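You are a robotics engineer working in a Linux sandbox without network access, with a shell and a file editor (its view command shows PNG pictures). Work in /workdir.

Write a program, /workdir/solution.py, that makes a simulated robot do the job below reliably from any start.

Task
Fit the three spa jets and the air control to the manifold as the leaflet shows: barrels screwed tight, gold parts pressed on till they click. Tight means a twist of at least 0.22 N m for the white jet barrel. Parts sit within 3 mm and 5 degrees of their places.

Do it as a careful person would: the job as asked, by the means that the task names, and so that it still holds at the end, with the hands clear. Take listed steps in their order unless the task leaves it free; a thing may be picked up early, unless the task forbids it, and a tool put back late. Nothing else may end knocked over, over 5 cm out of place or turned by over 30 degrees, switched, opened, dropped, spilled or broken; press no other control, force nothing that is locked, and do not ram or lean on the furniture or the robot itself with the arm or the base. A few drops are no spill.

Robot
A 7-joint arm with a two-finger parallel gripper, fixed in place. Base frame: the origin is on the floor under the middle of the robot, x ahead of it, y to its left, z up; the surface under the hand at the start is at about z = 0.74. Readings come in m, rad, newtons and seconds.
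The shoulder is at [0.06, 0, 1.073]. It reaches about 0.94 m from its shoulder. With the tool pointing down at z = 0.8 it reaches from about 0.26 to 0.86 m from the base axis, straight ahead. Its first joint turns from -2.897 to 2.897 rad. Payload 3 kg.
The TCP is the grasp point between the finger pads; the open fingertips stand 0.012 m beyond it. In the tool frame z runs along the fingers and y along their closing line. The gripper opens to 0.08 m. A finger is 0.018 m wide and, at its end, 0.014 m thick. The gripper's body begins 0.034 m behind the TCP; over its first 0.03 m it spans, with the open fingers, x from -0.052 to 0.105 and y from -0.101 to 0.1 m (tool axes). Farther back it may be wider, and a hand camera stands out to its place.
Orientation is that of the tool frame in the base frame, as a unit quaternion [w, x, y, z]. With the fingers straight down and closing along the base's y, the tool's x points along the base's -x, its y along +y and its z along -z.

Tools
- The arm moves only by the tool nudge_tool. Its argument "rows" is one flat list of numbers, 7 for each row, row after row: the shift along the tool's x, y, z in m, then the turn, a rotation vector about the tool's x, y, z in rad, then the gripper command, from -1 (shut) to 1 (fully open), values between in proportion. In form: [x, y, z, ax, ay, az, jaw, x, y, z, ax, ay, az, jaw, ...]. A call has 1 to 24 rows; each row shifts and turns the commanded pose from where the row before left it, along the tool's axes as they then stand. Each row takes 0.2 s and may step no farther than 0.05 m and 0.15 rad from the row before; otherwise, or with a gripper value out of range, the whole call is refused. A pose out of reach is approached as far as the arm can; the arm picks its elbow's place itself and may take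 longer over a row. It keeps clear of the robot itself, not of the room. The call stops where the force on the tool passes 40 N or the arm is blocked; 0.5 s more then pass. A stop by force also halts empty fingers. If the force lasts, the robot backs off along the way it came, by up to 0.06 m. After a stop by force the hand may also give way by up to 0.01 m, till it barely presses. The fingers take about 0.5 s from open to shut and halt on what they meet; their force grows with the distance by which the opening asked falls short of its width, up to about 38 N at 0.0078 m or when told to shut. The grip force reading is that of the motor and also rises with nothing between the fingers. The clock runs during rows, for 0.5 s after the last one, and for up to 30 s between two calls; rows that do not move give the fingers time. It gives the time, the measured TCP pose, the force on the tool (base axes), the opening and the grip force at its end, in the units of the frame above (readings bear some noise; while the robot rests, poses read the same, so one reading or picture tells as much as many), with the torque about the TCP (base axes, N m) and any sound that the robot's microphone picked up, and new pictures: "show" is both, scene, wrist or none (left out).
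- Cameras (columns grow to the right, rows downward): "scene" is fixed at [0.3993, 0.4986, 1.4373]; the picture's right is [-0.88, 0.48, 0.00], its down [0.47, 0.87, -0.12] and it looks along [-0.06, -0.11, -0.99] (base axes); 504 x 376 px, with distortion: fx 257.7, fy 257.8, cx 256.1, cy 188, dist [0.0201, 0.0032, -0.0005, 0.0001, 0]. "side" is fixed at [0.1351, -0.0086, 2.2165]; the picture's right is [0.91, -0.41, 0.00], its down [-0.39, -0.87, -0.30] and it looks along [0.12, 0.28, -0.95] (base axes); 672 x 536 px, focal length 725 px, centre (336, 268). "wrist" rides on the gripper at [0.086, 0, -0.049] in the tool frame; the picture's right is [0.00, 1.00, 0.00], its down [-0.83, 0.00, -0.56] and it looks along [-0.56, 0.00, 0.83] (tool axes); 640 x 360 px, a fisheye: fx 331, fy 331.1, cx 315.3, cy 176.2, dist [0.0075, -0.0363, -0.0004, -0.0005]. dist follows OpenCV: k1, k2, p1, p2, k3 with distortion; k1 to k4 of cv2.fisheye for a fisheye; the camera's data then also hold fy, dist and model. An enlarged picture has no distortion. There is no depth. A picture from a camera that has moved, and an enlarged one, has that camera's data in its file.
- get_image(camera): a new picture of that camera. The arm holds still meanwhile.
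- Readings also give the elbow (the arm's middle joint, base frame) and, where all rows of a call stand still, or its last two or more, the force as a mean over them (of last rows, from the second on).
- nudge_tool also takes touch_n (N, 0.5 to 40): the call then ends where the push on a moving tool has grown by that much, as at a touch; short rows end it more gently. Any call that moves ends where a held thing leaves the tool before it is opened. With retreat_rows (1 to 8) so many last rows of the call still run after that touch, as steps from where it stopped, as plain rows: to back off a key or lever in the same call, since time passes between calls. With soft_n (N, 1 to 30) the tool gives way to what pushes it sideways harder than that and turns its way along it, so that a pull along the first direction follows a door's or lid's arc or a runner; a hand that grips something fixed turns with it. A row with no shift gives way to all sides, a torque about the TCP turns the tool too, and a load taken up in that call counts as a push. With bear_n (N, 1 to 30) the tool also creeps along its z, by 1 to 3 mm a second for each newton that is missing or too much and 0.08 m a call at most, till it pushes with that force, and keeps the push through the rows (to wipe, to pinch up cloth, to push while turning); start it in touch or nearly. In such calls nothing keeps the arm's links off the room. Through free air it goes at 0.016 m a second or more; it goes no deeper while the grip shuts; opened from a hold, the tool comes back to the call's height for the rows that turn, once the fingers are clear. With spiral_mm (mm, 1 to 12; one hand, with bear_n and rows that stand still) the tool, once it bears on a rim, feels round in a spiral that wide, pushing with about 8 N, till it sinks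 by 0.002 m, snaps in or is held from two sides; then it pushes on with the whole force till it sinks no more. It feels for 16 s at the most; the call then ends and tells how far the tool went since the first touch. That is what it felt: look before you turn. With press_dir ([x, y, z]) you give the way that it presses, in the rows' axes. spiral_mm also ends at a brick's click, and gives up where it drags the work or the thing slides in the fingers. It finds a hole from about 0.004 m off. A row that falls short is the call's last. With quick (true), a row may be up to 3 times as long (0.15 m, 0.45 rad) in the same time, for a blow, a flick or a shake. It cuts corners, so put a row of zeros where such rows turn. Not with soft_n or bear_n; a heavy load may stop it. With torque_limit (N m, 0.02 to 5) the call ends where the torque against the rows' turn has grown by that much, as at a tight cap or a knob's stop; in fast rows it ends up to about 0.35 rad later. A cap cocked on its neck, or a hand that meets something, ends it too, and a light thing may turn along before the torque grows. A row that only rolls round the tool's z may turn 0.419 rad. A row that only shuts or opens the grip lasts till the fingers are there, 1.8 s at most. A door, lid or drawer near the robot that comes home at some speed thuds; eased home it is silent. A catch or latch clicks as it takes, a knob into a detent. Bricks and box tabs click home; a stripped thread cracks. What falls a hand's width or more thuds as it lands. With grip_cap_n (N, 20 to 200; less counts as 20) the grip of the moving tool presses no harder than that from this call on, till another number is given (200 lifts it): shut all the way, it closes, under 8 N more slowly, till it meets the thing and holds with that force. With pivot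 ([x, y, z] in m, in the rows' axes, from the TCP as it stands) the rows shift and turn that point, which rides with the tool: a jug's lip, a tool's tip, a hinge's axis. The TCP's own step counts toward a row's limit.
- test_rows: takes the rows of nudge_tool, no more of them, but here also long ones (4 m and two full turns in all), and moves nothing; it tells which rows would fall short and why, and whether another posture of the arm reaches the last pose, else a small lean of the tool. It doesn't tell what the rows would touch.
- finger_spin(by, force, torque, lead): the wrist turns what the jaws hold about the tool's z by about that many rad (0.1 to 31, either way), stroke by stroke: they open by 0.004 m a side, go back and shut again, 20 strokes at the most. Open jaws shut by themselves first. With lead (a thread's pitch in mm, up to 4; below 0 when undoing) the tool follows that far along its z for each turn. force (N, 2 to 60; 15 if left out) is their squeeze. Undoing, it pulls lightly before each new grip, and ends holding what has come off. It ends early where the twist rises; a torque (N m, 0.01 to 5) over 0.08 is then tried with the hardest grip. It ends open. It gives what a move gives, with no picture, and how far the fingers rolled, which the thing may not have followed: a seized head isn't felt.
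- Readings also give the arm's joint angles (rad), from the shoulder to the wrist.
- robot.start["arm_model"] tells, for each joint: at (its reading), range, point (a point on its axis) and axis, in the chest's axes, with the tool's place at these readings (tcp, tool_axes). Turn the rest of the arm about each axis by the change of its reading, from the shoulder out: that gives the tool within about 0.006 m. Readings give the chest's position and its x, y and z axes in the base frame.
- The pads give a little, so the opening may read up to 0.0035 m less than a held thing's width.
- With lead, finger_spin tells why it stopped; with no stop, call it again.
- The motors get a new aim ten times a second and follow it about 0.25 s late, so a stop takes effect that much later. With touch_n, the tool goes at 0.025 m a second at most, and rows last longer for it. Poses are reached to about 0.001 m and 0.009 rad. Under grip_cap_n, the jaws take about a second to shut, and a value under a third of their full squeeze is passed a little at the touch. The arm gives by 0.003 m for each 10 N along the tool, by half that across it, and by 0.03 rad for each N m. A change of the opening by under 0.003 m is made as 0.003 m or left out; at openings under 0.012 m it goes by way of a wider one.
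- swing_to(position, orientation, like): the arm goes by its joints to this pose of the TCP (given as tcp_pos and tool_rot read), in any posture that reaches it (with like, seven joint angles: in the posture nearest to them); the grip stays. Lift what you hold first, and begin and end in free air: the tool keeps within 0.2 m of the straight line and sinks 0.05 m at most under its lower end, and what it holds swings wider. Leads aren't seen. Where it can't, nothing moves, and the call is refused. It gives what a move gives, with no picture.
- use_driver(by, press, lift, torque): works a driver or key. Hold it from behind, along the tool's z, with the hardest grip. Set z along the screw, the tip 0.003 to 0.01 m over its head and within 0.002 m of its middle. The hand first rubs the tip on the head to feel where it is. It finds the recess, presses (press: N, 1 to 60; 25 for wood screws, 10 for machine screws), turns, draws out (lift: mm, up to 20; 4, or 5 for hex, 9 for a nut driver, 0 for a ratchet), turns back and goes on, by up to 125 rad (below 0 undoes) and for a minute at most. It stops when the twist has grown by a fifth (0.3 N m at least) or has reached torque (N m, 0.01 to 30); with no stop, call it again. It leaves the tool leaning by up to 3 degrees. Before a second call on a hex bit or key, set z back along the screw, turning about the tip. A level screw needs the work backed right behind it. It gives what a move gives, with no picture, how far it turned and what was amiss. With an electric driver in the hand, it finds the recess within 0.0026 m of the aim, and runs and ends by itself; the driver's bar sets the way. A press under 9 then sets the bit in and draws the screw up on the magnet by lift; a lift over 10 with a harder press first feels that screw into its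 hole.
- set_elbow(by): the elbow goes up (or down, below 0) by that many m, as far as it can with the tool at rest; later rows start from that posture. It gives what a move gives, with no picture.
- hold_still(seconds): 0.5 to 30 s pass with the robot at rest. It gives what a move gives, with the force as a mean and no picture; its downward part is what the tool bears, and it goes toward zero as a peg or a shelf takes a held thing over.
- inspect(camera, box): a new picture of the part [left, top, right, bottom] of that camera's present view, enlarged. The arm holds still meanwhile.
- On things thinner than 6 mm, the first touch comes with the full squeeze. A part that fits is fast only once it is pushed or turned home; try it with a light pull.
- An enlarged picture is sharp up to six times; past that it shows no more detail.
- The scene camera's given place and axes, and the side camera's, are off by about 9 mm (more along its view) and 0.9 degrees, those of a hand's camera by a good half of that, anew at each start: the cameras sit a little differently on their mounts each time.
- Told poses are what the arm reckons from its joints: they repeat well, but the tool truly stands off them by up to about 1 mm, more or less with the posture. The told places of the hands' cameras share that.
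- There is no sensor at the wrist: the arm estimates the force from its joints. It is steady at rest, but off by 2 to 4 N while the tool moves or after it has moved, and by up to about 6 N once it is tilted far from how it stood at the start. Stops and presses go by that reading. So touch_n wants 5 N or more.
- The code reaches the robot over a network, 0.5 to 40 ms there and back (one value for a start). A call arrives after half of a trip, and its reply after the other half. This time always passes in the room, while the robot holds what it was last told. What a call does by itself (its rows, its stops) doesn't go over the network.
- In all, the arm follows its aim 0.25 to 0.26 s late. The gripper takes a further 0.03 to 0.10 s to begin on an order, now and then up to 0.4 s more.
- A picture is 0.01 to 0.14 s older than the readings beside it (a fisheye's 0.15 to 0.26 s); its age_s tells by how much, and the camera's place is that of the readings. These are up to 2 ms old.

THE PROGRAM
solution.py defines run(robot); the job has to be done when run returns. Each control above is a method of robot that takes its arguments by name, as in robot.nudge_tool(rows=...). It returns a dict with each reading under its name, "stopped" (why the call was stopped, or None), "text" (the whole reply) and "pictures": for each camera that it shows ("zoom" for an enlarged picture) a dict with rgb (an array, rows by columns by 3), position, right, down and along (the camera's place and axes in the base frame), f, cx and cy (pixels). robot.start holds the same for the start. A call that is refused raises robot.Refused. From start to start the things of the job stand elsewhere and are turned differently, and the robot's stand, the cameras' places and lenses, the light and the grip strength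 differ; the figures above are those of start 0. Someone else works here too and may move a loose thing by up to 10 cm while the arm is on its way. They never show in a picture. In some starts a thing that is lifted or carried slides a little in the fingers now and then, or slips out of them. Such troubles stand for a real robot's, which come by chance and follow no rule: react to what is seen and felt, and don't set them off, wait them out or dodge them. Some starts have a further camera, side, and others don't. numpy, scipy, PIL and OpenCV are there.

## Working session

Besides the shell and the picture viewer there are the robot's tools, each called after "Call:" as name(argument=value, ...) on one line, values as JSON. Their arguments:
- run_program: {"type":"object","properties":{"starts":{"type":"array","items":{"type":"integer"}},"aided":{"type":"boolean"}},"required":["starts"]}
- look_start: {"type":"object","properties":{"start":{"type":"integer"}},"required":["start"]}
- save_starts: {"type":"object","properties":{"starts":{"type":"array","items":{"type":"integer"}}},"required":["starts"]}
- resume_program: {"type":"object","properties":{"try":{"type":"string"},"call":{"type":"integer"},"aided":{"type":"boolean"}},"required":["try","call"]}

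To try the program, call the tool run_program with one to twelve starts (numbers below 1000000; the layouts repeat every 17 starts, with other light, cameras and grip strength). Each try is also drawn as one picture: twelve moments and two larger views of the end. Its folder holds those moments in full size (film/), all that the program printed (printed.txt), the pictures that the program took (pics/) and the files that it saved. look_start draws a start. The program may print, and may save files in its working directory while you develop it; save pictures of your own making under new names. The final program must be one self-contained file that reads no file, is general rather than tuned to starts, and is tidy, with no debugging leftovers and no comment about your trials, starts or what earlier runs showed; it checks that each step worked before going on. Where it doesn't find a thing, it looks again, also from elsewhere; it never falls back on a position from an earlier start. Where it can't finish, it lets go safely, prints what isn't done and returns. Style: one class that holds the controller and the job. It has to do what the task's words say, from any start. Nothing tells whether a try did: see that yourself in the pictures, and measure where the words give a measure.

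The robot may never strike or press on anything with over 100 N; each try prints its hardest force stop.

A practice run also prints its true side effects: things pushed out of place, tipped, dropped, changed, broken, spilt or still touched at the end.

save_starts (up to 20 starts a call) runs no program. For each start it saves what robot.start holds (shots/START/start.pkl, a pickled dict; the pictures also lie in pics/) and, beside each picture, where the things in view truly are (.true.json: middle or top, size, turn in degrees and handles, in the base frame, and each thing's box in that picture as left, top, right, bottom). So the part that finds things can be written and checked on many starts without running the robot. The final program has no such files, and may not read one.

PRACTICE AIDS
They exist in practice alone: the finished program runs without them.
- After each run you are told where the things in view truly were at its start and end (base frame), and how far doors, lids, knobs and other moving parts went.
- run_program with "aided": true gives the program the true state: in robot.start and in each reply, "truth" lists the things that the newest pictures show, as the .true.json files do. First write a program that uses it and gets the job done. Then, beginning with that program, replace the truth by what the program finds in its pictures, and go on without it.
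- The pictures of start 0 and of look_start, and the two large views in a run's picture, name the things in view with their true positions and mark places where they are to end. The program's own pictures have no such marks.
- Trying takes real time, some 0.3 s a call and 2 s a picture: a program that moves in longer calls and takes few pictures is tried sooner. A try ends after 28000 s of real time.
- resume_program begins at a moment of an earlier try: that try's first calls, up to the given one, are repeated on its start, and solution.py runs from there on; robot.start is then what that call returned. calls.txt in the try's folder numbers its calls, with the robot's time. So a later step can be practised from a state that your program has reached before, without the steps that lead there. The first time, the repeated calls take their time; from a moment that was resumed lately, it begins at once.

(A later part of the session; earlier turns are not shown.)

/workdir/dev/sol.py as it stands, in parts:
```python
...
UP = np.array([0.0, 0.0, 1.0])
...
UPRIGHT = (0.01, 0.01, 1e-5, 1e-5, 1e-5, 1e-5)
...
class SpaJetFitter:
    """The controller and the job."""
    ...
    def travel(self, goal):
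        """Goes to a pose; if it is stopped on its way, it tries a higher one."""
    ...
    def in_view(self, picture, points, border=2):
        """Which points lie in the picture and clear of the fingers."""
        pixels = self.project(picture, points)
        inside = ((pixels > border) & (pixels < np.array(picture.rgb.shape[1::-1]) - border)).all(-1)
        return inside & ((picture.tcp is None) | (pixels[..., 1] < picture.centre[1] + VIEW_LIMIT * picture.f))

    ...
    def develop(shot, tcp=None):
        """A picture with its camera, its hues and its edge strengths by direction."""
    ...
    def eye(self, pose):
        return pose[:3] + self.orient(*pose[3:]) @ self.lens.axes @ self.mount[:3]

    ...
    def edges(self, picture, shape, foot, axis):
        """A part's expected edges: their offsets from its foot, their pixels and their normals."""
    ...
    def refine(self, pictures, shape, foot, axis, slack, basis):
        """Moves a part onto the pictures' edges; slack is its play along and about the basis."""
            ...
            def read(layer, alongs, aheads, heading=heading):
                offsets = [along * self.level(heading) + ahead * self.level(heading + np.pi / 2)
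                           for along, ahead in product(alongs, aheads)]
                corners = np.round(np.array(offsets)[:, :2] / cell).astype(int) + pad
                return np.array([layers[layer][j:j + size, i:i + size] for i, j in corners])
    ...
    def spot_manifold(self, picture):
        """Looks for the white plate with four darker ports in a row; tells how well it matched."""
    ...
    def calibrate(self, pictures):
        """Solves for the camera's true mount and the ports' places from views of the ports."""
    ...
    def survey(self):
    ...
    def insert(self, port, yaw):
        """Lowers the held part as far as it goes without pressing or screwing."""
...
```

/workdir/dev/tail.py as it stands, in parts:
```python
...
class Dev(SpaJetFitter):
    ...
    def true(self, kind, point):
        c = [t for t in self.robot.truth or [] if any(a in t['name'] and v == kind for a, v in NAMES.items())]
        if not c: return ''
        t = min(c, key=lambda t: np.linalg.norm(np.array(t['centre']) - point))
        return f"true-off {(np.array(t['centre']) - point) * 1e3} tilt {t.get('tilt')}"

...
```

```bash
cd /workdir; for r in runs/055_*; do echo "== $r $(grep -o 'survey ports.*\]\] n' $r/log.txt)"; awk '/ take gasket/ && /wall/ {p=1; printf "%s | ", substr($0, index($0,"take")+12, 62); next} p==1 && / held / {printf "%s | ", substr($0,index($0,"held")); p=2; next} p==2 && / hand gasket/ {print substr($0,index($0,"s=")); p=0} p>0 && /SETBACK/ {print substr($0,index($0,"SETBACK")); p=0}' $r/log.txt | cut -c1-200 | head -14; grep -B1 " set down" $r/log.txt | grep TOUCH | sed 's/.* z /z /' | tr '\n' ' '; echo; done
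```

```text
== runs/055_start13 survey ports [[578.3, 262.3, 802.0], [404.7, 435.9, 802.0]] n
[190.9 438.7 741.3] s=0.87 wall yaw 2.36 pitch 0.00 room 40 | held [-0.2 17.8 11.7] w=8.3 | s=0.71 d [ 0.7  0.9 -1.7] ax [ 0.4 -2.4] true-off [-0.1  1.1 -1. ] tilt 2
[612.3 408.4 741.4] s=0.82 wall yaw 3.41 pitch 0.00 room 14 | held [ 0.3 17.8 11.3] w=8.3 | s=0.76 d [ 0.6  0.6 -1.1] ax [ 2.1 -1.7] true-off [-0.5  1.3 -1.3] tilt 2
[595.3 422.1 741.4] s=1.00 wall yaw 3.40 pitch 0.00 room 11 | held [-0.4 17.8 11.6] w=8.6 | s=0.58 d [-0.   1.  -1.8] ax [ 0.9 -1.5] true-off [ 1.5  1.  -0.4] tilt 3
[611.9 409.2 741.3] s=1.00 wall yaw 3.40 pitch 0.00 room 14 | held [-0.1 17.8 11.8] w=8.3 | s=0.74 d [0.5 0.3 2.1] ax [-0.3  0.9] true-off [ 0.4  1.2 -0.8] tilt 1
[311.8 679.7 741.2] s=0.98 wall yaw 2.70 pitch 0.00 room 16 | held [-0.7 17.8 11.9] w=8.3 | s=0.58 d [-0.6  1.  -1.7] ax [ 0.4 -1.7] true-off [ 1.7  0.7 -0.7] tilt 3
[612.8 410.  741.4] s=1.00 wall yaw 3.41 pitch 0.00 room 15 | held [-0.1 17.8 11.9] w=8.3 | s=0.58 d [-1.2  1.  -1.4] ax [ 0.5 -1.5] true-off [ 1.2  0.2 -0.6] tilt 3
[342.7 678.9 741.5] s=0.99 wall yaw 2.70 pitch 0.00 room 25 | held [ 0.  17.8 11.6] w=8.3 | s=0.75 d [ 0.3  0.2 -1. ] ax [ 0.1 -1.7] true-off [-0.6  1.5 -1.4] tilt 2
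[609.4 376.9 741.3] s=0.99 wall yaw 3.93 pitch 0.00 room 4 | held [-0.3 17.8 11.6] w=8.3 | s=0.75 d [ 0.4  0.3 -0.3] ax [ 0.4 -0.6] true-off [ 0.4  0.8 -0.9] tilt 0

== runs/055_start16 survey ports [[437.2, 333.4, 802.1], [263.3, 507.5, 802.1]] n
[321.1 631.3 741.2] s=0.84 wall yaw 3.75 pitch 0.00 room 11 | held [-0.3 17.8 12.1] w=8.5 | s=0.74 d [ 0.3  0.6 -0.9] ax [ 0.5 -1.5] true-off [-0.   0.4 -1.2] tilt 2
[321.  629.4 741.2] s=0.87 wall yaw 3.75 pitch 0.00 room 12 | held [ 0.2 17.8 11.7] w=8.5 | s=0.72 d [-0.3  0.6  0.3] ax [ 0.3 -0.3] true-off [-0.   0.7 -1.3] tilt 0
[320.9 630.3 741.6] s=0.81 wall yaw 3.75 pitch 0.00 room 11 | held [ 0.1 17.8 10.8] w=8.5 | s=0.70 d [-0.1  0.7  0.3] ax [ 0.3 -0.4] true-off [-0.6  0.6 -1.4] tilt 0

== runs/055_start2 survey ports [[507.7, 263.0, 801.9], [333.7, 437.3, 801.9]] n
[181.5 620.5 741.5] s=0.91 wall yaw 2.71 pitch 0.00 room 11 | held [-0.1 17.8 11.7] w=8.5 | s=0.66 d [-0.2  0.6 -0.8] ax [ 0.9 -1.7] true-off [ 0.9 -0.4 -0. ] tilt 2
[181.1 620.3 741.6] s=0.92 wall yaw 2.70 pitch 0.00 room 11 | held [-0.  17.8 11.6] w=8.5 | s=0.64 d [-0.4  0.6 -0.8] ax [ 1.  -2.1] true-off [ 1.  -0.1 -0.2] tilt 2
[211.3 650.  741.6] s=0.90 wall yaw 2.88 pitch 0.00 room 16 | held [ 0.3 17.8 11.3] w=8.5 | s=0.75 d [-0.2  0.7 -0.4] ax [ 0.4 -0.7] true-off [-0.4  0.2 -0.9] tilt 1

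== runs/055_start34 survey ports [[510.8, 262.0, 800.7], [336.8, 436.7, 800.7]] n
[126.6 530.1 740.3] s=0.92 wall yaw 2.35 pitch 0.00 room 55 | held [ 0.3 17.8 12.8] w=8.5 | s=0.57 d [ 0.2  1.1 -1.9] ax [-0.2 -1. ] true-off [-0.4  0.   1.9] tilt 4
[664.  259.8 740.7] s=0.88 wall yaw 2.36 pitch 0.00 room 21 | held [-0.5 17.8 12.9] w=8.3 | s=0.39 d [-0.3  1.1 -3.1] ax [ 0.8 -0.7] true-off [ 0.9 -0.   1.2] tilt 9
[667.6 257.  740.9] s=0.99 wall yaw 2.36 pitch 0.00 room 21 | held [-0.5 17.8 12.5] w=8.4 | SETBACK the gasket slipped out of the fingers
[128.7 560.4 740.3] s=0.98 wall yaw 2.35 pitch 0.00 room 37 | held [ 0.8 17.8 13. ] w=8.4 | s=0.58 d [-0.2  1.1 -1.9] ax [ 0.5 -1.6] true-off [-1.1  0.9  1.3] tilt 4
[697.1 229.  740.5] s=0.99 wall yaw 2.35 pitch 0.00 room 21 | held [ 0.2 17.8 12.9] w=8.4 | s=0.59 d [ 1.   0.4 -2. ] ax [ 0.3 -1.5] true-off [-1.2  0.9  1.3] tilt 3
[658.1 170.  741.3] s=0.99 wall yaw -0.09 pitch 0.00 room 42 | held [ 0.8 17.8 12.6] w=8.4 | s=0.76 d [ 1.6 -0.2  1.1] ax [ 0.5 -1.6] true-off [-3.2  0.7  0. ] tilt 1
[154.6 590.1 740.3] s=0.99 wall yaw 2.35 pitch 0.00 room 37 | held [ 0.3 17.8 12.9] w=8.4 | s=0.54 d [ 1.3 -0.7 -1.8] ax [-1.1 -1.7] true-off [-3.1  0.4  1.5] tilt 5
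[397.4 561.  740.2] s=1.00 wall yaw 3.40 pitch 0.00 room 15 | held [-0.6 17.8 12.9] w=8.5 | s=0.52 d [ 0.6  1.4 -1.4] ax [ 0.5 -1.2] true-off [-0.   0.3  1.1] tilt 4
[397.7 561.5 740.1] s=1.00 wall yaw 3.41 pitch 0.00 room 15 | held [-0.8 17.8 13.1] w=8.5 | s=0.54 d [ 0.4  1.2 -1.4] ax [ 0.2 -1.2] true-off [0.2 0.1 2.3] tilt 4
[394.2 553.5 740.8] s=0.99 wall yaw 1.66 pitch 0.00 room 11 | held [-0.3 17.8 12.5] w=8.7 | s=0.53 d [ 1.8 -1.3 -1.7] ax [-0.2 -0.4] true-off [-2.5 -0.2  1.7] tilt 4
[208.  618.8 741. ] s=0.99 wall yaw 0.09 pitch 0.00 room 32 | SETBACK the fingers met something on their way to the gasket
[214.6 618.3 740.7] s=0.99 wall yaw 2.36 pitch 0.00 room 48 | held [ 0.3 17.8 12.3] w=9.0 | s=0.63 d [ 0.5  0.5 -0.7] ax [ 1.6 -1.3] true-off [-1.3  0.2  2.5] tilt 1
[399.7 381.3 816.9] s=0.89 wall yaw 4.10 pitch 0.00 room 3 | held [-4.3 17.8 18.3] w=6.9 | SETBACK the gasket slipped out of the fingers
[397.4 381.4 817.7] s=0.52 wall yaw 4.27 pitch 0.00 room 1 | held [-3.6 17.8 17.8] w=7.3 | [391.3 613.1 741.6] s=0.99 wall yaw 0.96 pitch 0.00 room 16 | SETBACK the fingers met something on their way 
z 753.5 z 753.2 z 753.6 z 753.0 z 753.1 z 752.9 z 753.5 z 753.9 
== runs/055_start38 survey ports [[438.2, 333.2, 801.6], [264.4, 507.2, 801.6]] n
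[111.3 660.3 741. ] s=0.88 wall yaw 2.35 pitch 0.00 room 18 | held [ 0.7 17.8 11.6] w=8.3 | s=0.78 d [ 0.1  0.5 -0.8] ax [ 0.2 -1.8] true-off [-1.4  0.5 -0.8] tilt 2
[171.5 391.5 741. ] s=1.00 wall yaw 4.45 pitch 0.00 room 10 | held [ 0.2 17.8 11.4] w=8.3 | s=0.77 d [ 0.6  0.5 -0.6] ax [ 0.7 -1.3] true-off [-1.4 -0.  -0.1] tilt 2
[171.7 719.6 741. ] s=1.00 wall yaw 2.35 pitch 0.00 room 37 | held [-0.6 17.8 11.9] w=8.3 | s=0.64 d [ 0.5  0.9 -1.7] ax [ 0.7 -2.1] true-off [-0.4  0.3 -0. ] tilt 3

== runs/055_start44 survey ports [[298.4, -401.6, 802.0], [472.2, -227.5, 802.0]] n
[ 744.5 -164.6  741.2] s=0.89 wall yaw 1.31 pitch 0.00 room 10 | held [ 0.1 17.8 11.7] w=8.5 | s=0.74 d [0.3 0.5 0.4] ax [ 0.7 -0.8] true-off [ 0.6 -0.5 -1.2] tilt 1
[ 756.8 -228.9  740.7] s=0.99 wall yaw -2.00 pitch 0.00 room 6 | held [-0.2 17.8 12.3] w=8.6 | s=0.76 d [ 0.5  0.1 -0.8] ax [ 1.2 -1.2] true-off [ 0.2  0.  -0.3] tilt 1
[626.2 -15.3 741.2] s=0.99 wall yaw 0.79 pitch 0.00 room 25 | held [-0.2 17.8 11.5] w=8.8 | s=0.76 d [ 0.7  0.6 -1.2] ax [ 0.4 -2.1] true-off [ 0.7 -0.2 -0.7] tilt 3

== runs/055_start7 survey ports [[298.4, -401.8, 802.3], [472.5, -228.0, 802.3]] n
[565.7  44.5 741.5] s=0.98 wall yaw 0.43 pitch 0.00 room 12 | held [ 0.3 17.8 11.9] w=8.6 | s=0.78 d [-0.4  0.4  0.4] ax [ 0.4 -0.4] true-off [ 0.2  0.6 -1.4] tilt 0
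[ 744.5 -135.7  741.5] s=0.98 wall yaw 0.79 pitch 0.00 room 19 | held [ 0.3 17.8 11.8] w=8.6 | s=0.74 d [ 0.1  0.6 -0.6] ax [ 0.9 -1.1] true-off [ 0.1  0.5 -1.6] tilt 1
[ 746.  -104.9  741.7] s=0.98 wall yaw 0.26 pitch 0.00 room 19 | held [ 0.6 17.8 11.8] w=8.6 | s=0.76 d [-0.1  0.6 -0.2] ax [ 0.4 -0.9] true-off [-0.3  0.4 -0.7] tilt 1

== runs/055_start9 survey ports [[472.6, 298.0, 802.6], [298.8, 472.2, 802.6]] n
[204.3 628.  747.2] s=0.97 wall yaw 0.09 pitch 0.00 room 3 | held [-0.4 17.8 14.4] w=8.5 | [145.3 684.8 742.1] s=0.98 wall yaw 2.36 pitch 0.00 room 31 | held [ 0.8 17.8 11.4] w=8.5 | s=0.74 d [-0.4  0
[175.5 714.9 742. ] s=0.99 wall yaw 2.70 pitch 0.00 room 15 | held [-0.2 17.8 12.2] w=8.3 | s=0.71 d [-0.3  0.6 -0.2] ax [-0.1  0.7] true-off [-0.2 -0.2 -1.7] tilt 1
[145.8 684.7 742.1] s=0.99 wall yaw 2.36 pitch 0.00 room 31 | held [-0.5 17.8 11.7] w=8.2 | s=0.74 d [ 0.6  0.2 -0.4] ax [ 0.3 -0.6] true-off [-0.2  0.4 -1.9] tilt 1
```

```bash
cd /workdir; head -32 runs/055_start34/joints.txt; head -8 runs/055_start34/log.txt | cut -c1-300; ls runs/055_start34/pics | head -40; cat runs/055_start34/calls.txt | head -32 | cut -c1-150
```

```text
1 nudge_tool [0.456, 0.08, 1.088] [0.18, -0.46, 0.02, 2.49, 0.01, 1.1, 0.19] [-0.004, -0.01, 1.393]
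2 nudge_tool [0.331, 0.419, 1.095] [0.73, -0.1, 0.37, 2.11, -0.32, 1.26, -1.12] [0.073, 0.052, 1.395]
4 nudge_tool [0.106, 0.637, 1.095] [1.14, 0.5, 0.59, 1.37, -0.5, 1.64, -0.66] [0.106, 0.212, 1.318]
6 nudge_tool [0.61, 0.182, 1.095] [0.36, 0.0, 0.04, 2.06, -0.4, 0.96, -1.8] [0.136, 0.032, 1.389]
8 nudge_tool [0.5, 0.282, 0.909] [0.42, 0.17, 0.15, 2.32, -0.04, 0.65, -1.8] [0.178, 0.066, 1.37]
10 nudge_tool [0.44, 0.337, 0.909] [0.5, 0.14, 0.22, 2.37, -0.05, 0.64, -1.64] [0.159, 0.075, 1.375]
12 nudge_tool [0.378, 0.391, 0.909] [0.59, 0.13, 0.29, 2.38, -0.06, 0.63, -1.48] [0.146, 0.087, 1.376]
14 nudge_tool [0.317, 0.446, 0.909] [0.77, 0.16, 0.28, 2.34, -0.07, 0.64, -1.31] [0.137, 0.106, 1.372]
16 nudge_tool [0.46, 0.317, 0.91] [0.36, 0.21, 0.2, 2.25, 0.51, 0.88, -2.22] [0.19, 0.066, 1.365]
18 nudge_tool [0.437, 0.347, 0.908] [0.8, 0.14, -0.05, 2.36, -0.02, 0.63, 1.23] [0.152, 0.088, 1.374]
19 nudge_tool [0.436, 0.348, 0.909] [0.8, 0.15, -0.05, 2.35, 0.02, 0.64, 1.32] [0.152, 0.089, 1.373]
21 nudge_tool [0.508, 0.286, 0.919] [0.53, 0.32, -0.11, 2.05, 0.55, 1.15, 0.69] [0.217, 0.082, 1.348]
23 nudge_tool [0.205, 0.386, 0.908] [0.95, -0.1, 0.27, 2.68, 0.05, 0.56, -0.48] [0.069, 0.05, 1.396]
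25 nudge_tool [0.209, 0.346, 0.791] [0.94, 0.22, 0.17, 2.77, -0.22, 0.17, -0.34] [0.135, 0.127, 1.364]
27 nudge_tool [0.208, 0.346, 0.762] [1.02, 0.33, 0.07, 2.74, -0.29, 0.08, -0.28] [0.149, 0.157, 1.345]
28 nudge_tool [0.208, 0.346, 0.762] [1.02, 0.33, 0.07, 2.74, -0.29, 0.08, -0.28] [0.149, 0.157, 1.345]
29 nudge_tool [0.208, 0.346, 0.762] [1.02, 0.33, 0.07, 2.74, -0.29, 0.08, -0.28] [0.149, 0.157, 1.345]
30 nudge_tool [0.208, 0.346, 0.762] [1.02, 0.33, 0.07, 2.74, -0.29, 0.08, -0.28] [0.149, 0.157, 1.345]
31 nudge_tool [0.208, 0.346, 0.762] [1.02, 0.33, 0.07, 2.74, -0.29, 0.08, -0.28] [0.149, 0.157, 1.345]
32 nudge_tool [0.208, 0.346, 0.762] [1.02, 0.33, 0.07, 2.74, -0.29, 0.08, -0.28] [0.149, 0.157, 1.345]
33 nudge_tool [0.208, 0.346, 0.762] [1.02, 0.33, 0.07, 2.74, -0.29, 0.08, -0.28] [0.149, 0.157, 1.345]
34 nudge_tool [0.208, 0.346, 0.762] [1.02, 0.33, 0.07, 2.74, -0.29, 0.08, -0.28] [0.149, 0.157, 1.345]
35 nudge_tool [0.208, 0.346, 0.762] [1.02, 0.33, 0.07, 2.74, -0.29, 0.08, -0.28] [0.149, 0.157, 1.345]
36 nudge_tool [0.208, 0.346, 0.762] [1.02, 0.33, 0.07, 2.74, -0.29, 0.08, -0.28] [0.149, 0.157, 1.345]
37 nudge_tool [0.208, 0.346, 0.762] [1.02, 0.33, 0.07, 2.74, -0.29, 0.08, -0.28] [0.149, 0.157, 1.345]
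38 nudge_tool [0.208, 0.346, 0.762] [1.02, 0.33, 0.07, 2.74, -0.29, 0.08, -0.28] [0.149, 0.157, 1.345]
39 nudge_tool [0.208, 0.346, 0.762] [1.02, 0.33, 0.07, 2.74, -0.29, 0.08, -0.28] [0.149, 0.157, 1.345]
40 nudge_tool [0.208, 0.346, 0.762] [1.02, 0.33, 0.07, 2.74, -0.29, 0.08, -0.28] [0.149, 0.157, 1.345]
41 nudge_tool [0.208, 0.346, 0.762] [1.02, 0.33, 0.07, 2.74, -0.29, 0.08, -0.28] [0.149, 0.157, 1.345]
42 nudge_tool [0.208, 0.346, 0.78] [0.97, 0.26, 0.13, 2.76, -0.26, 0.13, -0.3] [0.142, 0.138, 1.358]
43 hold_still [0.208, 0.346, 0.78] [0.97, 0.26, 0.13, 2.76, -0.26, 0.13, -0.31] [0.142, 0.138, 1.358]
44 nudge_tool [0.208, 0.346, 0.786] [0.95, 0.24, 0.16, 2.76, -0.24, 0.15, -0.32] [0.139, 0.132, 1.361]
#22 t=40 survey ports [[510.8, 262.0, 800.7], [336.8, 436.7, 800.7]] n 18 [('barrel', 0.24)] leaflet True
#22 t=40 ===== gasket 1
#26 t=60 up gasket s=0.53 d [-0.1  0.7  0. ] ax [ 0. -0.] true-off [-1.7  1.3  1.3] tilt 0
#26 t=60 take gasket [208.8 345.7 758.2] s=0.79 square yaw 1.66 pitch 0.00 room 3
#41 t=76 LIGHT True 7 c 44.50 w 44.9 gf 2.9
   #42 nudge_tool {} ['stopped in row 4: the held thing left the tool'] F [-0.6, 0.0, -2.2] z 780.3
#45 t=79 up gasket s=0.30 d [-0.8 -7.2 -0. ] ax [-0. -0.] true-off [-0.   9.5 21.8] tilt 0
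#45 t=79 held [0.4 0.  3.7] w=44.4
000_scene.json
000_scene.png
000_side.json
000_side.png
000_wrist.json
000_wrist.png
004_zoom.json
004_zoom.png
006_zoom.json
006_zoom.png
009_zoom.json
009_zoom.png
011_zoom.json
011_zoom.png
014_zoom.json
014_zoom.png
016_zoom.json
016_zoom.png
018_zoom.json
018_zoom.png
021_zoom.json
021_zoom.png
025_zoom.json
025_zoom.png
027_zoom.json
027_zoom.png
030_zoom.json
030_zoom.png
032_zoom.json
032_zoom.png
055_zoom.json
055_zoom.png
057_zoom.json
057_zoom.png
065_zoom.json
065_zoom.png
067_zoom.json
067_zoom.png
074_zoom.json
074_zoom.png
1 1.2 s nudge_tool
2 8.5 s nudge_tool
3 8.6 s inspect
4 12.4 s nudge_tool
5 12.5 s inspect
6 17.0 s nudge_tool
7 17.0 s inspect
8 21.4 s nudge_tool
9 21.4 s inspect
10 23.3 s nudge_tool
11 23.4 s inspect
12 25.3 s nudge_tool
13 25.3 s inspect
14 27.2 s nudge_tool
15 27.3 s inspect
16 29.8 s nudge_tool
17 29.9 s inspect
18 35.5 s nudge_tool
19 36.9 s nudge_tool
20 36.9 s inspect
21 39.5 s nudge_tool
22 39.5 s inspect
23 57.4 s nudge_tool
24 57.5 s inspect
25 60.4 s nudge_tool
26 60.5 s inspect
27 62.8 s nudge_tool
28 63.9 s nudge_tool
29 64.8 s nudge_tool
30 66.0 s nudge_tool
31 67.0 s nudge_tool
32 67.7 s nudge_tool
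```

```bash
cd /workdir; for r in runs/048_* runs/055_*; do echo "$r $(grep -o 'survey ports.*\]\] n' $r/log.txt 2>/dev/null)"; done; ls runs | sed 's/_start.*//' | uniq -c | tail -20 | tr '\n' ' '; cat dev/sum.py
```

```text
runs/048_start34 
runs/048_start35 
runs/048_start36 
runs/048_start37 
runs/048_start38 
runs/048_start39 
runs/048_start40 
runs/048_start41 
runs/048_start42 
runs/048_start43 
runs/048_start44 
runs/048_start45 
runs/055_start13 survey ports [[578.3, 262.3, 802.0], [404.7, 435.9, 802.0]] n
runs/055_start16 survey ports [[437.2, 333.4, 802.1], [263.3, 507.5, 802.1]] n
runs/055_start2 survey ports [[507.7, 263.0, 801.9], [333.7, 437.3, 801.9]] n
runs/055_start34 survey ports [[510.8, 262.0, 800.7], [336.8, 436.7, 800.7]] n
runs/055_start38 survey ports [[438.2, 333.2, 801.6], [264.4, 507.2, 801.6]] n
runs/055_start44 survey ports [[298.4, -401.6, 802.0], [472.2, -227.5, 802.0]] n
runs/055_start7 survey ports [[298.4, -401.8, 802.3], [472.5, -228.0, 802.3]] n
runs/055_start9 survey ports [[472.6, 298.0, 802.6], [298.8, 472.2, 802.6]] n
      8 036       1 037       1 038       1 039       1 040       1 041       1 042       1 043       1 044       1 045       4 046       4 047      12 048       6 049       6 050       6 051       6 052       4 053       5 054       8 055 import sys,glob,re,numpy as np
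for d in sorted(glob.glob(f'/workdir/runs/{sys.argv[1]}_*'),key=lambda d:int(d.split('start')[-1])):
    L=open(d+'/log.txt').read().splitlines(); print('==',d.split('/')[-1], L[-1][:40])
    for l in L:
        if re.search('SETBACK|MAKE ROOM|REJECTED|UNWIND|left the tool|out of reach|passed its limit|blocked|spiral|FAILED|Error|thud|crack',l) and 'finger_spin' not in l:
            l=re.sub(r' \(the readings.*?\)|the force on the tool |approached as far as the arm can: |nudge_tool ','',l); print('  ',l.strip()[:150])
    try:
        J=np.array([eval(l[l.index('] [')+2:l.rindex('] [')+1]) for l in open(d+'/joints.txt')]); print('   j3',J[:,2].min(),J[:,2].max(),'j4',J[:,3].max(),'j5',J[:,4].min(),J[:,4].max(),'j6',J[:,5].min(),'j7',J[:,6].min(),J[:,6].max())
    except Exception as e: pass
```

```bash
cd /workdir; cat runs/055_start34/pics/004_zoom.json; echo; cat runs/055_start34/pics/000_wrist.json; echo; ls shots | tr '\n' ' '; cat dev/off.py | head -60
```

```text
{"position": [0.3752, 0.3731, 1.1701], "right": [-0.7194, -0.6945, 0.0026], "down": [-0.6743, 0.6993, 0.2374], "along": [-0.1667, 0.169, -0.9715], "f": 303.7, "cx": 320.5, "cy": 371.6, "age_s": 0.249}
{"position": [0.3694, 0.0794, 1.1357], "right": [-0.0039, 1.0, -0.0006], "down": [0.8254, 0.0036, 0.5646], "along": [0.5646, 0.0018, -0.8254], "f": 331.0, "cx": 315.3, "cy": 176.2, "fy": 331.1, "dist": [0.0075, -0.0363, -0.0004, -0.0005], "model": "fisheye", "age_s": 0.241}
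0 1 10 11 12 13 14 15 16 2 3 4 5 6 7 8 9 import sys; sys.path.insert(0,'/workdir/dev')
from sol import *
import pickle,glob,time,json
np.set_printoptions(precision=1, suppress=True, linewidth=200)
NAMES={'gasket':'gasket','nozzle':'nozzle','barrel':'barrel','spout':'spout','ring':'ring','spool':'spool','knob':'cap'}
def logs(only=None):
    for d in sorted(glob.glob('/workdir/runs/01[34]_start*')):
        if only and d[-2:] not in only: continue
        st,log=pickle.load(open(d+'/log.pkl','rb')); j=SpaJetFitter(Record(start=st))
        pics=[j.develop(l[3],l[1]) for l in log if l[0]!='move']
        truth={(t['name'],tuple(t['centre'])) for l in log if l[0]!='move' for t in l[4]}
        yield d,j,pics,truth
```

```bash
cd /workdir; cat > dev/recal.py <<'EOF'
import sys; sys.path.insert(0,'/workdir/dev')
from sol import *
import pickle,glob,json,re
from PIL import Image
np.set_printoptions(precision=2, suppress=True, linewidth=200)
def load(p):
    d=json.load(open(p+'.json')); d={k:(np.array(v) if isinstance(v,list) else v) for k,v in d.items()}
    d['rgb']=np.array(Image.open(p+'.png').convert('RGB')); return d
def job(run, cls=SpaJetFitter):
    st=pickle.load(open('/workdir/shots/0/start.pkl','rb'))
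    j=cls(Record(start=st))
    w=load(run+'/pics/000_wrist')
    # the given mount is the same in the tool frame for every start
    return j,w
def survey_pics(run,j,n=10):
    names=sorted(p[:-4] for p in glob.glob(run+'/pics/*_zoom.png'))[:n]
    pics=[]
    for p in names:
        s=load(p); axes=np.array([s['right'],s['down'],s['along']]).T
        pics.append(j.develop(s, s['position']-axes@j.mount[:3]))
    return pics
if __name__=='__main__':
    run=sys.argv[1]; j,w=job(run); print(j.mount*1e3)
    st=pickle.load(open(sorted(glob.glob(run+'/state*.pkl'))[0],'rb')) if glob.glob(run+'/state*.pkl') else None
    if st: print('run mount',st['mount']*1e3, st['ports']*1e3)
EOF
cat > /tmp/a.py <<'EOF'
import sys,glob,pickle; sys.path.insert(0,'/workdir/dev')
import numpy as np, solution_stub
EOF
python3 - <<'EOF'
import sys,glob,pickle; sys.path.insert(0,'/workdir/dev'); sys.path.insert(0,'/workdir')
import numpy as np
np.set_printoptions(precision=2, suppress=True, linewidth=200)
for r in sorted(glob.glob('/workdir/runs/05[45]_*')):
    f=sorted(glob.glob(r+'/state*.pkl'))
    try:
        st=pickle.load(open(f[0],'rb')); print(r[-12:], st['mount']*1e3, st['ports'][0]*1e3)
    except Exception as e: print(r,e)
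EOF
```

```text
/workdir/runs/054_start1 list index out of range
/workdir/runs/054_start10 list index out of range
/workdir/runs/054_start13 list index out of range
/workdir/runs/054_start16 list index out of range
/workdir/runs/054_start3 list index out of range
/055_start13 [  3.6  -45.93 -83.52   6.05  -1.02 -10.98] [578.29 262.29 801.98]
/055_start16 [  3.13 -47.27 -89.15   4.35   3.97  -3.59] [437.25 333.41 802.07]
s/055_start2 [ -4.75 -43.58 -92.95  -0.66  -1.45   9.13] [507.72 262.98 801.89]
/055_start34 [ -2.02 -40.8  -83.9  -12.23  -4.04  15.98] [510.83 262.02 800.75]
/055_start38 [  2.87 -42.81 -86.71   7.12  -1.06  -3.6 ] [438.18 333.17 801.6 ]
/055_start44 [ -1.78 -43.98 -87.77  -4.71  -8.06   3.52] [ 298.36 -401.56  802.  ]
s/055_start7 [ -2.11 -47.38 -87.32  -9.2   -3.74   2.61] [ 298.38 -401.82  802.25]
s/055_start9 [  3.21 -37.81 -84.27   5.33  10.48  -2.24] [472.62 297.98 802.61]
```

```bash
cd /workdir; cat > dev/recal2.py <<'EOF'
exec(open('/workdir/dev/recal.py').read().split("if __name__")[0])
run=sys.argv[1]
j,w=job(run); print('given',j.mount*1e3)
pics=survey_pics(run,j)
print([p.rgb.shape for p in pics])
print(j.spot_manifold(pics[0]), j.ports*1e3)
ok=j.calibrate([pics[0]]+pics[3:]); print(ok, j.mount*1e3, j.ports*1e3)
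ims=[]
for p in [pics[0]]+pics[3:]:
    im=p.rgb.astype('u1')[...,::-1].copy()
    for port in j.ports:
        if j.in_view(p,port+0.02*UP,40):
            f=j.refine([p],j.shapes['port'],port,UP,UPRIGHT,np.eye(3)); print('  ',(f.foot-port)[:2]*1e3, round(f.support,2),end='')
            for u,v in j.edges(p,j.shapes['port'],port,UP)[1][::2]: cv2.circle(im,(int(round(u)),int(round(v))),1,(255,0,255),-1)
    print()
    ims.append(cv2.resize(im,(480,480)))
cv2.imwrite('/tmp/cal.png',np.vstack([np.hstack(ims[:4]),np.hstack(ims[4:8])]))
EOF
python3 dev/recal2.py runs/055_start34; grep -o '"name": "[^"]*manifold[^}]*' shots/0/pics/000_scene.true.json | head -3
```

```text
given [ -0.5  -45.01 -88.27   0.     0.     0.  ]
[(640, 640, 3), (640, 640, 3), (640, 640, 3), (640, 640, 3), (640, 640, 3), (640, 640, 3), (640, 640, 3), (640, 640, 3), (640, 640, 3), (640, 640, 3)]
1.0948586 [[523.41 257.7  802.  ]
 [462.47 312.57 802.  ]
 [401.53 367.43 802.  ]
 [340.59 422.3  802.  ]]
True [ -1.37 -39.15 -82.47  -9.62  -4.61  16.84] [[507.98 262.07 800.76]
 [450.05 320.24 800.76]
 [392.07 378.52 800.76]
 [334.03 436.87 800.76]]
   [ 0.53 -0.09] 0.72   [ 0.09 -0.01] 0.63   [-0.25  0.41] 0.58   [0.31 0.13] 0.71
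   [-0.29  0.15] 0.82
   [-0.17  0.32] 0.92
   [ 0.1  -0.02] 0.9
   [ 0.04 -0.06] 0.91
   [ 0.01 -0.23] 0.93   [-0.08 -0.29] 0.91   [-0.06 -0.41] 0.91
   [0.08 0.6 ] 0.87   [-0.25  0.77] 0.95
   [0.05 0.05] 0.61   [-0.14  0.37] 0.86
```

Call:
save_starts(starts=[34])

```text
shots/34: start.pkl, pics/000_scene.true.json, pics/000_wrist.true.json, pics/000_side.true.json
```

```bash
cd /workdir; python3 - <<'EOF'
exec(open('/workdir/dev/recal.py').read().split("if __name__")[0])
run='runs/055_start34'
for s in (0,34):
    st=pickle.load(open(f'/workdir/shots/{s}/start.pkl','rb')); j=SpaJetFitter(Record(start=st)); print(j.mount*1e3, j.lens.axes.round(4).tolist())
for p in survey_pics(run,j): print(p.tcp*1e3, p.f, p.centre)
EOF
python3 -c "
import json
for t in json.load(open('/workdir/shots/34/pics/000_scene.true.json')):
    if 'manif' in str(t.get('name')) or 'port' in str(t.get('name')): print(t)
"
```

```text
[ -0.5  -45.01 -88.27   0.     0.     0.  ] [[-0.0002, -0.8276, -0.5612], [1.0, -0.0, -0.0002], [0.0002, -0.5612, 0.8276]]
[ -0.79 -45.05 -88.25   0.     0.     0.  ] [[-0.0021, -0.8277, -0.5613], [1.0, -0.0025, 0.0001], [-0.0014, -0.5613, 0.8276]]
[ 329.54  418.97 1095.07] 303.7 [320.5 371.6]
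[ 103.87  636.61 1094.86] 303.7 [320.5 371.6]
[ 608.1   181.38 1094.96] 303.7 [320.5 371.6]
[498.12 280.95 908.87] 592.4 [320.6 503.9]
[438.03 336.18 909.28] 594.7 [316.8 503.6]
[376.86 390.22 908.93] 592.4 [320.6 502. ]
[316.08 445.45 908.97] 592.4 [318.  502.8]
[459.56 316.18 910.34] 615.3 [320.6 320.4]
[436.55 348.04 908.6 ] 592.2 [323.2 501.2]
[509.13 285.33 919.04] 600.9 [325.8 365.4]Traceback (most recent call last):
  File "<string>", line 4, in <module>
    if 'manif' in str(t.get('name')) or 'port' in str(t.get('name')): print(t)
                      ^^^^^
AttributeError: 'str' object has no attribute 'get'
```

```bash
cd /workdir; cat > dev/k1.py <<'EOF'

def run(robot):
    np.set_printoptions(precision=2, suppress=True, linewidth=200)
    j = SpaJetFitter(robot)
    print('start', j.mount * 1e3, robot.start['tcp_pos'], robot.start['tool_rot'])
    for pose in ([0.33, 0.42, 1.1, 2.35, 0.36], [0.5, 0.28, 1.1, 2.35, 0], [0.44, 0.35, 1.1, -0.65, 0], [0.44, 0.35, 1.1, 0.85, 0]):
        j.travel(np.array(pose))
        before = j.pose[:3].copy()
        for k in range(2):
            for name, r in (('zoom', robot.inspect(camera='wrist', box=[200, 50, 400, 250])), ('wrist', robot.get_image(camera='wrist'))):
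                s = r['pictures'][name]; axes = np.array([s['right'], s['down'], s['along']]).T
                print(name, 'mount', (s['position'] - before) @ axes * 1e3, 'tcp', None if 'tcp_pos' not in r else (np.array(r['tcp_pos']) - before) * 1e3, 'rot', Rotation.from_matrix(axes.T @ j.rot @ j.lens.axes).as_rotvec() * 1e3)
            r = robot.hold_still(seconds=1); print('   still', (np.array(r['tcp_pos']) - before) * 1e3)
EOF
cat dev/sol.py dev/k1.py > solution.py
```

```text
(no output)
```

Call:
run_program(starts=[34,2], aided=true)

```text
start 34: the program ran to its end; ended at 32 s after 29 calls; force stops 0; side effects: none; picture: runs/057_start34/film.png
truly, at the start (base frame, m): black gasket middle [0.207, 0.348, 0.76], turned -15.0 degrees; blue nozzle middle [0.062, 0.459, 0.754], turned -35.0 degrees; silver ball spout middle [0.665, 0.045, 0.756], turned -129.0 degrees; black gasket middle [0.228, 0.425, 0.76], turned -15.0 degrees; blue nozzle middle [0.431, 0.459, 0.754], turned -23.0 degrees; silver ball spout middle [0.631, -0.072, 0.756], turned -118.0 degrees; black gasket middle [0.248, 0.503, 0.76], turned -15.0 degrees; blue nozzle middle [0.305, 0.612, 0.754], turned 34.0 degrees; silver ball spout middle [0.547, 0.434, 0.756], turned -144.0 degrees; red air spool middle [0.773, 0.301, 0.76], turned 47.0 degrees; white jet barrel middle [0.097, 0.676, 0.763], turned -88.0 degrees; gold face ring middle [0.354, 0.234, 0.752], turned 128.0 degrees; white jet barrel middle [0.003, 0.575, 0.763], turned -66.0 degrees; gold face ring middle [0.467, 0.166, 0.752], turned -51.0 degrees; white jet barrel middle [0.152, 0.759, 0.763], turned -80.0 degrees; gold face ring middle [0.783, 0.158, 0.752], turned 145.0 degrees
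truly, at the end (base frame, m): black gasket middle [0.207, 0.348, 0.76], turned -15.0 degrees; blue nozzle middle [0.062, 0.459, 0.754], turned -35.0 degrees; silver ball spout middle [0.665, 0.045, 0.756], turned -129.0 degrees; black gasket middle [0.228, 0.425, 0.76], turned -15.0 degrees; blue nozzle middle [0.431, 0.459, 0.754], turned -23.0 degrees; silver ball spout middle [0.631, -0.072, 0.756], turned -118.0 degrees; black gasket middle [0.248, 0.503, 0.76], turned -15.0 degrees; blue nozzle middle [0.305, 0.612, 0.754], turned 34.0 degrees; silver ball spout middle [0.547, 0.434, 0.756], turned -144.0 degrees; red air spool middle [0.773, 0.301, 0.76], turned 47.0 degrees; white jet barrel middle [0.097, 0.676, 0.763], turned -88.0 degrees; gold face ring middle [0.354, 0.234, 0.752], turned 128.0 degrees; white jet barrel middle [0.003, 0.575, 0.763], turned -66.0 degrees; gold face ring middle [0.467, 0.166, 0.752], turned -51.0 degrees; white jet barrel middle [0.152, 0.759, 0.763], turned -80.0 degrees; gold face ring middle [0.783, 0.158, 0.752], turned 145.0 degrees
start [ -0.79 -45.05 -88.25   0.     0.     0.  ] [0.4564, 0.0805, 1.0883] [0.002, -0.003, 1.0, -0.001]
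zoom mount [  0.68 -44.22 -87.88] tcp None rot [ 2.68 -0.71  2.2 ]
wrist mount [  0.68 -44.21 -87.88] tcp None rot [ 2.76 -0.75  2.2 ]
   still [ 0.  -0.1  0. ]
zoom mount [  0.76 -44.15 -87.86] tcp None rot [ 2.67 -0.83  2.15]
wrist mount [  0.69 -44.22 -87.88] tcp None rot [ 2.67 -0.82  2.12]
   still [ 0.  -0.1  0. ]
zoom mount [  0.6  -44.4  -88.43] tcp None rot [ 2.59 -0.73  0.06]
wrist mount [  0.6  -44.4  -88.43] tcp None rot [ 2.59 -0.73  0.06]
   still [-0.1  0.   0. ]
zoom mount [  0.59 -44.41 -88.43] tcp None rot [ 2.56 -0.75 -0.19]
wrist mount [  0.59 -44.41 -88.43] tcp None rot [ 2.56 -0.75 -0.19]
   still [-0.1  0.   0. ]
zoom mount [ -0.8  -44.69 -87.79] tcp None rot [ 1.33 -0.14  2.62]
wrist mount [ -0.79 -44.69 -87.79] tcp None rot [ 1.32 -0.17  2.72]
   still [0.  0.1 0. ]
zoom mount [ -0.71 -44.75 -87.83] tcp None rot [ 1.32 -0.14  2.77]
wrist mount [ -0.7  -44.74 -87.83] tcp None rot [ 1.35 -0.24  2.85]
   still [0.  0.1 0. ]
zoom mount [  0.03 -45.31 -88.47] tcp None rot [ 2.3  -1.37  1.71]
wrist mount [  0.03 -45.3  -88.47] tcp None rot [ 2.37 -1.37  1.68]
   still [0.  0.  0.1]
zoom mount [  0.02 -45.3  -88.47] tcp None rot [ 2.37 -1.33  1.62]
wrist mount [  0.02 -45.3  -88.47] tcp None rot [ 2.37 -1.33  1.62]
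   still [0.  0.  0.1]

start 2: the program ran to its end; ended at 32 s after 29 calls; force stops 0; side effects: none; picture: runs/057_start2/film.png
truly, at the start (base frame, m): black gasket middle [0.218, 0.488, 0.76], turned -46.0 degrees; blue nozzle middle [0.272, 0.4, 0.754], turned 146.0 degrees; silver ball spout middle [0.668, 0.0, 0.756], turned -32.0 degrees; black gasket middle [0.275, 0.544, 0.76], turned -46.0 degrees; blue nozzle middle [0.388, 0.502, 0.754], turned -66.0 degrees; silver ball spout middle [0.621, 0.285, 0.756], turned -159.0 degrees; black gasket middle [0.332, 0.6, 0.76], turned -46.0 degrees; blue nozzle middle [0.127, 0.368, 0.754], turned 70.0 degrees; silver ball spout middle [0.426, 0.454, 0.756], turned -127.0 degrees; red air spool middle [0.702, 0.29, 0.76], turned 14.0 degrees; white jet barrel middle [0.294, 0.734, 0.763], turned 74.0 degrees; gold face ring middle [0.506, 0.065, 0.752], turned 56.0 degrees; white jet barrel middle [0.306, 0.248, 0.763], turned -92.0 degrees; gold face ring middle [0.749, 0.07, 0.752], turned -16.0 degrees; white jet barrel middle [0.094, 0.553, 0.763], turned 67.0 degrees; gold face ring middle [0.48, 0.392, 0.752], turned -153.0 degrees
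truly, at the end (base frame, m): black gasket middle [0.218, 0.488, 0.76], turned -46.0 degrees; blue nozzle middle [0.272, 0.4, 0.754], turned 146.0 degrees; silver ball spout middle [0.668, 0.0, 0.756], turned -32.0 degrees; black gasket middle [0.275, 0.544, 0.76], turned -46.0 degrees; blue nozzle middle [0.388, 0.502, 0.754], turned -66.0 degrees; silver ball spout middle [0.621, 0.285, 0.756], turned -159.0 degrees; black gasket middle [0.332, 0.6, 0.76], turned -46.0 degrees; blue nozzle middle [0.127, 0.368, 0.754], turned 70.0 degrees; silver ball spout middle [0.426, 0.454, 0.756], turned -127.0 degrees; red air spool middle [0.702, 0.29, 0.76], turned 14.0 degrees; white jet barrel middle [0.294, 0.734, 0.763], turned 74.0 degrees; gold face ring middle [0.506, 0.065, 0.752], turned 56.0 degrees; white jet barrel middle [0.306, 0.248, 0.763], turned -92.0 degrees; gold face ring middle [0.749, 0.07, 0.752], turned -16.0 degrees; white jet barrel middle [0.094, 0.553, 0.763], turned 67.0 degrees; gold face ring middle [0.48, 0.392, 0.752], turned -153.0 degrees
start [ -0.66 -44.99 -88.19   0.     0.     0.  ] [0.222, 0.4819, 1.0294] [0.0, 0.0, 1.0, 0.0]
zoom mount [  1.05 -44.42 -87.47] tcp None rot [-1.29 -1.38 -0.31]
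wrist mount [  1.05 -44.42 -87.47] tcp None rot [-1.33 -1.34 -0.31]
   still [ 0.1  0.  -0.1]
zoom mount [  0.97 -44.48 -87.49] tcp None rot [-1.24 -1.36 -0.45]
wrist mount [  1.04 -44.41 -87.47] tcp None rot [-1.24 -1.36 -0.45]
   still [ 0.1  0.  -0.1]
zoom mount [  0.66 -44.68 -88.2 ] tcp None rot [-0.71 -0.33 -1.22]
wrist mount [  0.59 -44.63 -88.15] tcp None rot [-0.76 -0.3  -1.18]
   still [0.  0.1 0. ]
zoom mount [  0.64 -44.57 -88.12] tcp None rot [-0.76 -0.28 -1.44]
wrist mount [  0.65 -44.56 -88.12] tcp None rot [-0.71 -0.33 -1.37]
   still [0.  0.1 0. ]
zoom mount [ -0.79 -43.71 -87.82] tcp None rot [ 0.7  -0.97 -0.26]
wrist mount [ -0.78 -43.71 -87.81] tcp None rot [ 0.73 -0.99 -0.22]
   still [0. 0. 0.]
zoom mount [ -0.78 -43.76 -87.73] tcp None rot [ 0.75 -0.99 -0.18]
wrist mount [ -0.78 -43.76 -87.74] tcp None rot [ 0.78 -1.04 -0.16]
   still [0. 0. 0.]
zoom mount [ -0.56 -44.57 -88.59] tcp None rot [ 0.01 -1.13 -0.77]
wrist mount [ -0.5  -44.62 -88.64] tcp None rot [ 0.06 -1.05 -0.86]
   still [0.  0.  0.1]
zoom mount [ -0.44 -44.5  -88.67] tcp None rot [ 0.03 -1.   -0.96]
wrist mount [ -0.44 -44.5  -88.67] tcp None rot [ 0.03 -0.98 -0.99]
   still [0.  0.  0.1]
```

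```bash
cd /workdir; python3 -c "
import json
d=json.load(open('/workdir/shots/34/pics/000_scene.true.json')); print(type(d), list(d)[:5] if isinstance(d,dict) else '')
for t in d['things'] if 'things' in d else d.values(): print(t)
" | cut -c1-260 | head -30
cat > dev/k2.py <<'EOF'
import pickle
def run(robot):
    log = []
    class J(SpaJetFitter):
        def shoot(self, point=None, half_size=None):
            p = super().shoot(point, half_size)
            log.append(dict(rgb=p.rgb.astype('u1'), position=p.eye, right=p.axes[:, 0], down=p.axes[:, 1], along=p.axes[:, 2], f=p.f, cx=p.centre[0], cy=p.centre[1], tcp=p.tcp, rot=self.rot, pose=self.pose, truth=robot.hold_still(seconds=0.5).get('truth')))
            return p
        def calibrate(self, pictures):
            self.before = self.ports.copy(), self.heading, self.mount.copy(), len(log), len(pictures)
            return super().calibrate(pictures)
    j = J(robot)
    j.survey()
    pickle.dump((robot.start, log, j.before, j.mount, j.ports), open('cal.pkl', 'wb'))
EOF
cat dev/sol.py dev/k2.py > solution.py
```

```text
<class 'dict'> ['time_s', 'things']
{'name': 'black gasket', 'centre': [0.207, 0.348, 0.76], 'size': [0.046, 0.046, 0.004], 'yaw': -15.0, 'tilt': 0, 'foot_top_z': [0.758, 0.762], 'box': [297, 196, 308, 207]}
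{'name': 'blue nozzle', 'centre': [0.062, 0.459, 0.754], 'size': [0.027, 0.027, 0.029], 'yaw': -35.0, 'tilt': 0, 'foot_top_z': [0.74, 0.769], 'box': [340, 221, 348, 228]}
{'name': 'silver ball spout', 'centre': [0.665, 0.045, 0.756], 'size': [0.028, 0.028, 0.033], 'yaw': -129.0, 'tilt': 0, 'foot_top_z': [0.74, 0.773], 'box': [191, 147, 197, 154]}
{'name': 'black gasket', 'centre': [0.228, 0.425, 0.76], 'size': [0.046, 0.046, 0.004], 'yaw': -15.0, 'tilt': 0, 'foot_top_z': [0.758, 0.762], 'box': [295, 215, 307, 226]}
{'name': 'blue nozzle', 'centre': [0.431, 0.459, 0.754], 'size': [0.027, 0.027, 0.029], 'yaw': -23.0, 'tilt': 0, 'foot_top_z': [0.74, 0.769], 'box': [249, 232, 255, 239]}
{'name': 'silver ball spout', 'centre': [0.631, -0.072, 0.756], 'size': [0.028, 0.028, 0.033], 'yaw': -118.0, 'tilt': 0, 'foot_top_z': [0.74, 0.773], 'box': [199, 126, 204, 133]}
{'name': 'black gasket', 'centre': [0.248, 0.503, 0.76], 'size': [0.046, 0.046, 0.004], 'yaw': -15.0, 'tilt': 0, 'foot_top_z': [0.758, 0.762], 'box': [294, 235, 306, 248]}
{'name': 'blue nozzle', 'centre': [0.305, 0.612, 0.754], 'size': [0.027, 0.027, 0.029], 'yaw': 34.0, 'tilt': 0, 'foot_top_z': [0.74, 0.769], 'box': [287, 270, 294, 279]}
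{'name': 'silver ball spout', 'centre': [0.547, 0.434, 0.756], 'size': [0.028, 0.028, 0.033], 'yaw': -144.0, 'tilt': 0, 'foot_top_z': [0.74, 0.773], 'box': [219, 229, 226, 236]}
{'name': 'red air spool', 'centre': [0.773, 0.301, 0.76], 'size': [0.028, 0.028, 0.04], 'yaw': 47.0, 'tilt': 0, 'foot_top_z': [0.74, 0.78], 'box': [163, 202, 172, 209]}
{'name': 'white jet barrel', 'centre': [0.097, 0.676, 0.763], 'size': [0.045, 0.045, 0.046], 'yaw': -88.0, 'tilt': 0, 'foot_top_z': [0.74, 0.786], 'box': [343, 280, 363, 297]}
{'name': 'gold face ring', 'centre': [0.354, 0.234, 0.752], 'size': [0.057, 0.057, 0.025], 'yaw': 128.0, 'tilt': 0, 'foot_top_z': [0.74, 0.765], 'box': [258, 175, 271, 188]}
{'name': 'white jet barrel', 'centre': [0.003, 0.575, 0.763], 'size': [0.045, 0.045, 0.046], 'yaw': -66.0, 'tilt': 0, 'foot_top_z': [0.74, 0.786], 'box': [361, 248, 380, 262]}
{'name': 'gold face ring', 'centre': [0.467, 0.166, 0.752], 'size': [0.057, 0.057, 0.025], 'yaw': -51.0, 'tilt': 0, 'foot_top_z': [0.74, 0.765], 'box': [231, 164, 244, 176]}
{'name': 'white jet barrel', 'centre': [0.152, 0.759, 0.763], 'size': [0.045, 0.045, 0.046], 'yaw': -80.0, 'tilt': 0, 'foot_top_z': [0.74, 0.786], 'box': [335, 309, 355, 330]}
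{'name': 'gold face ring', 'centre': [0.783, 0.158, 0.752], 'size': [0.057, 0.057, 0.025], 'yaw': 145.0, 'tilt': 0, 'foot_top_z': [0.74, 0.765], 'box': [161, 169, 176, 182]}
```

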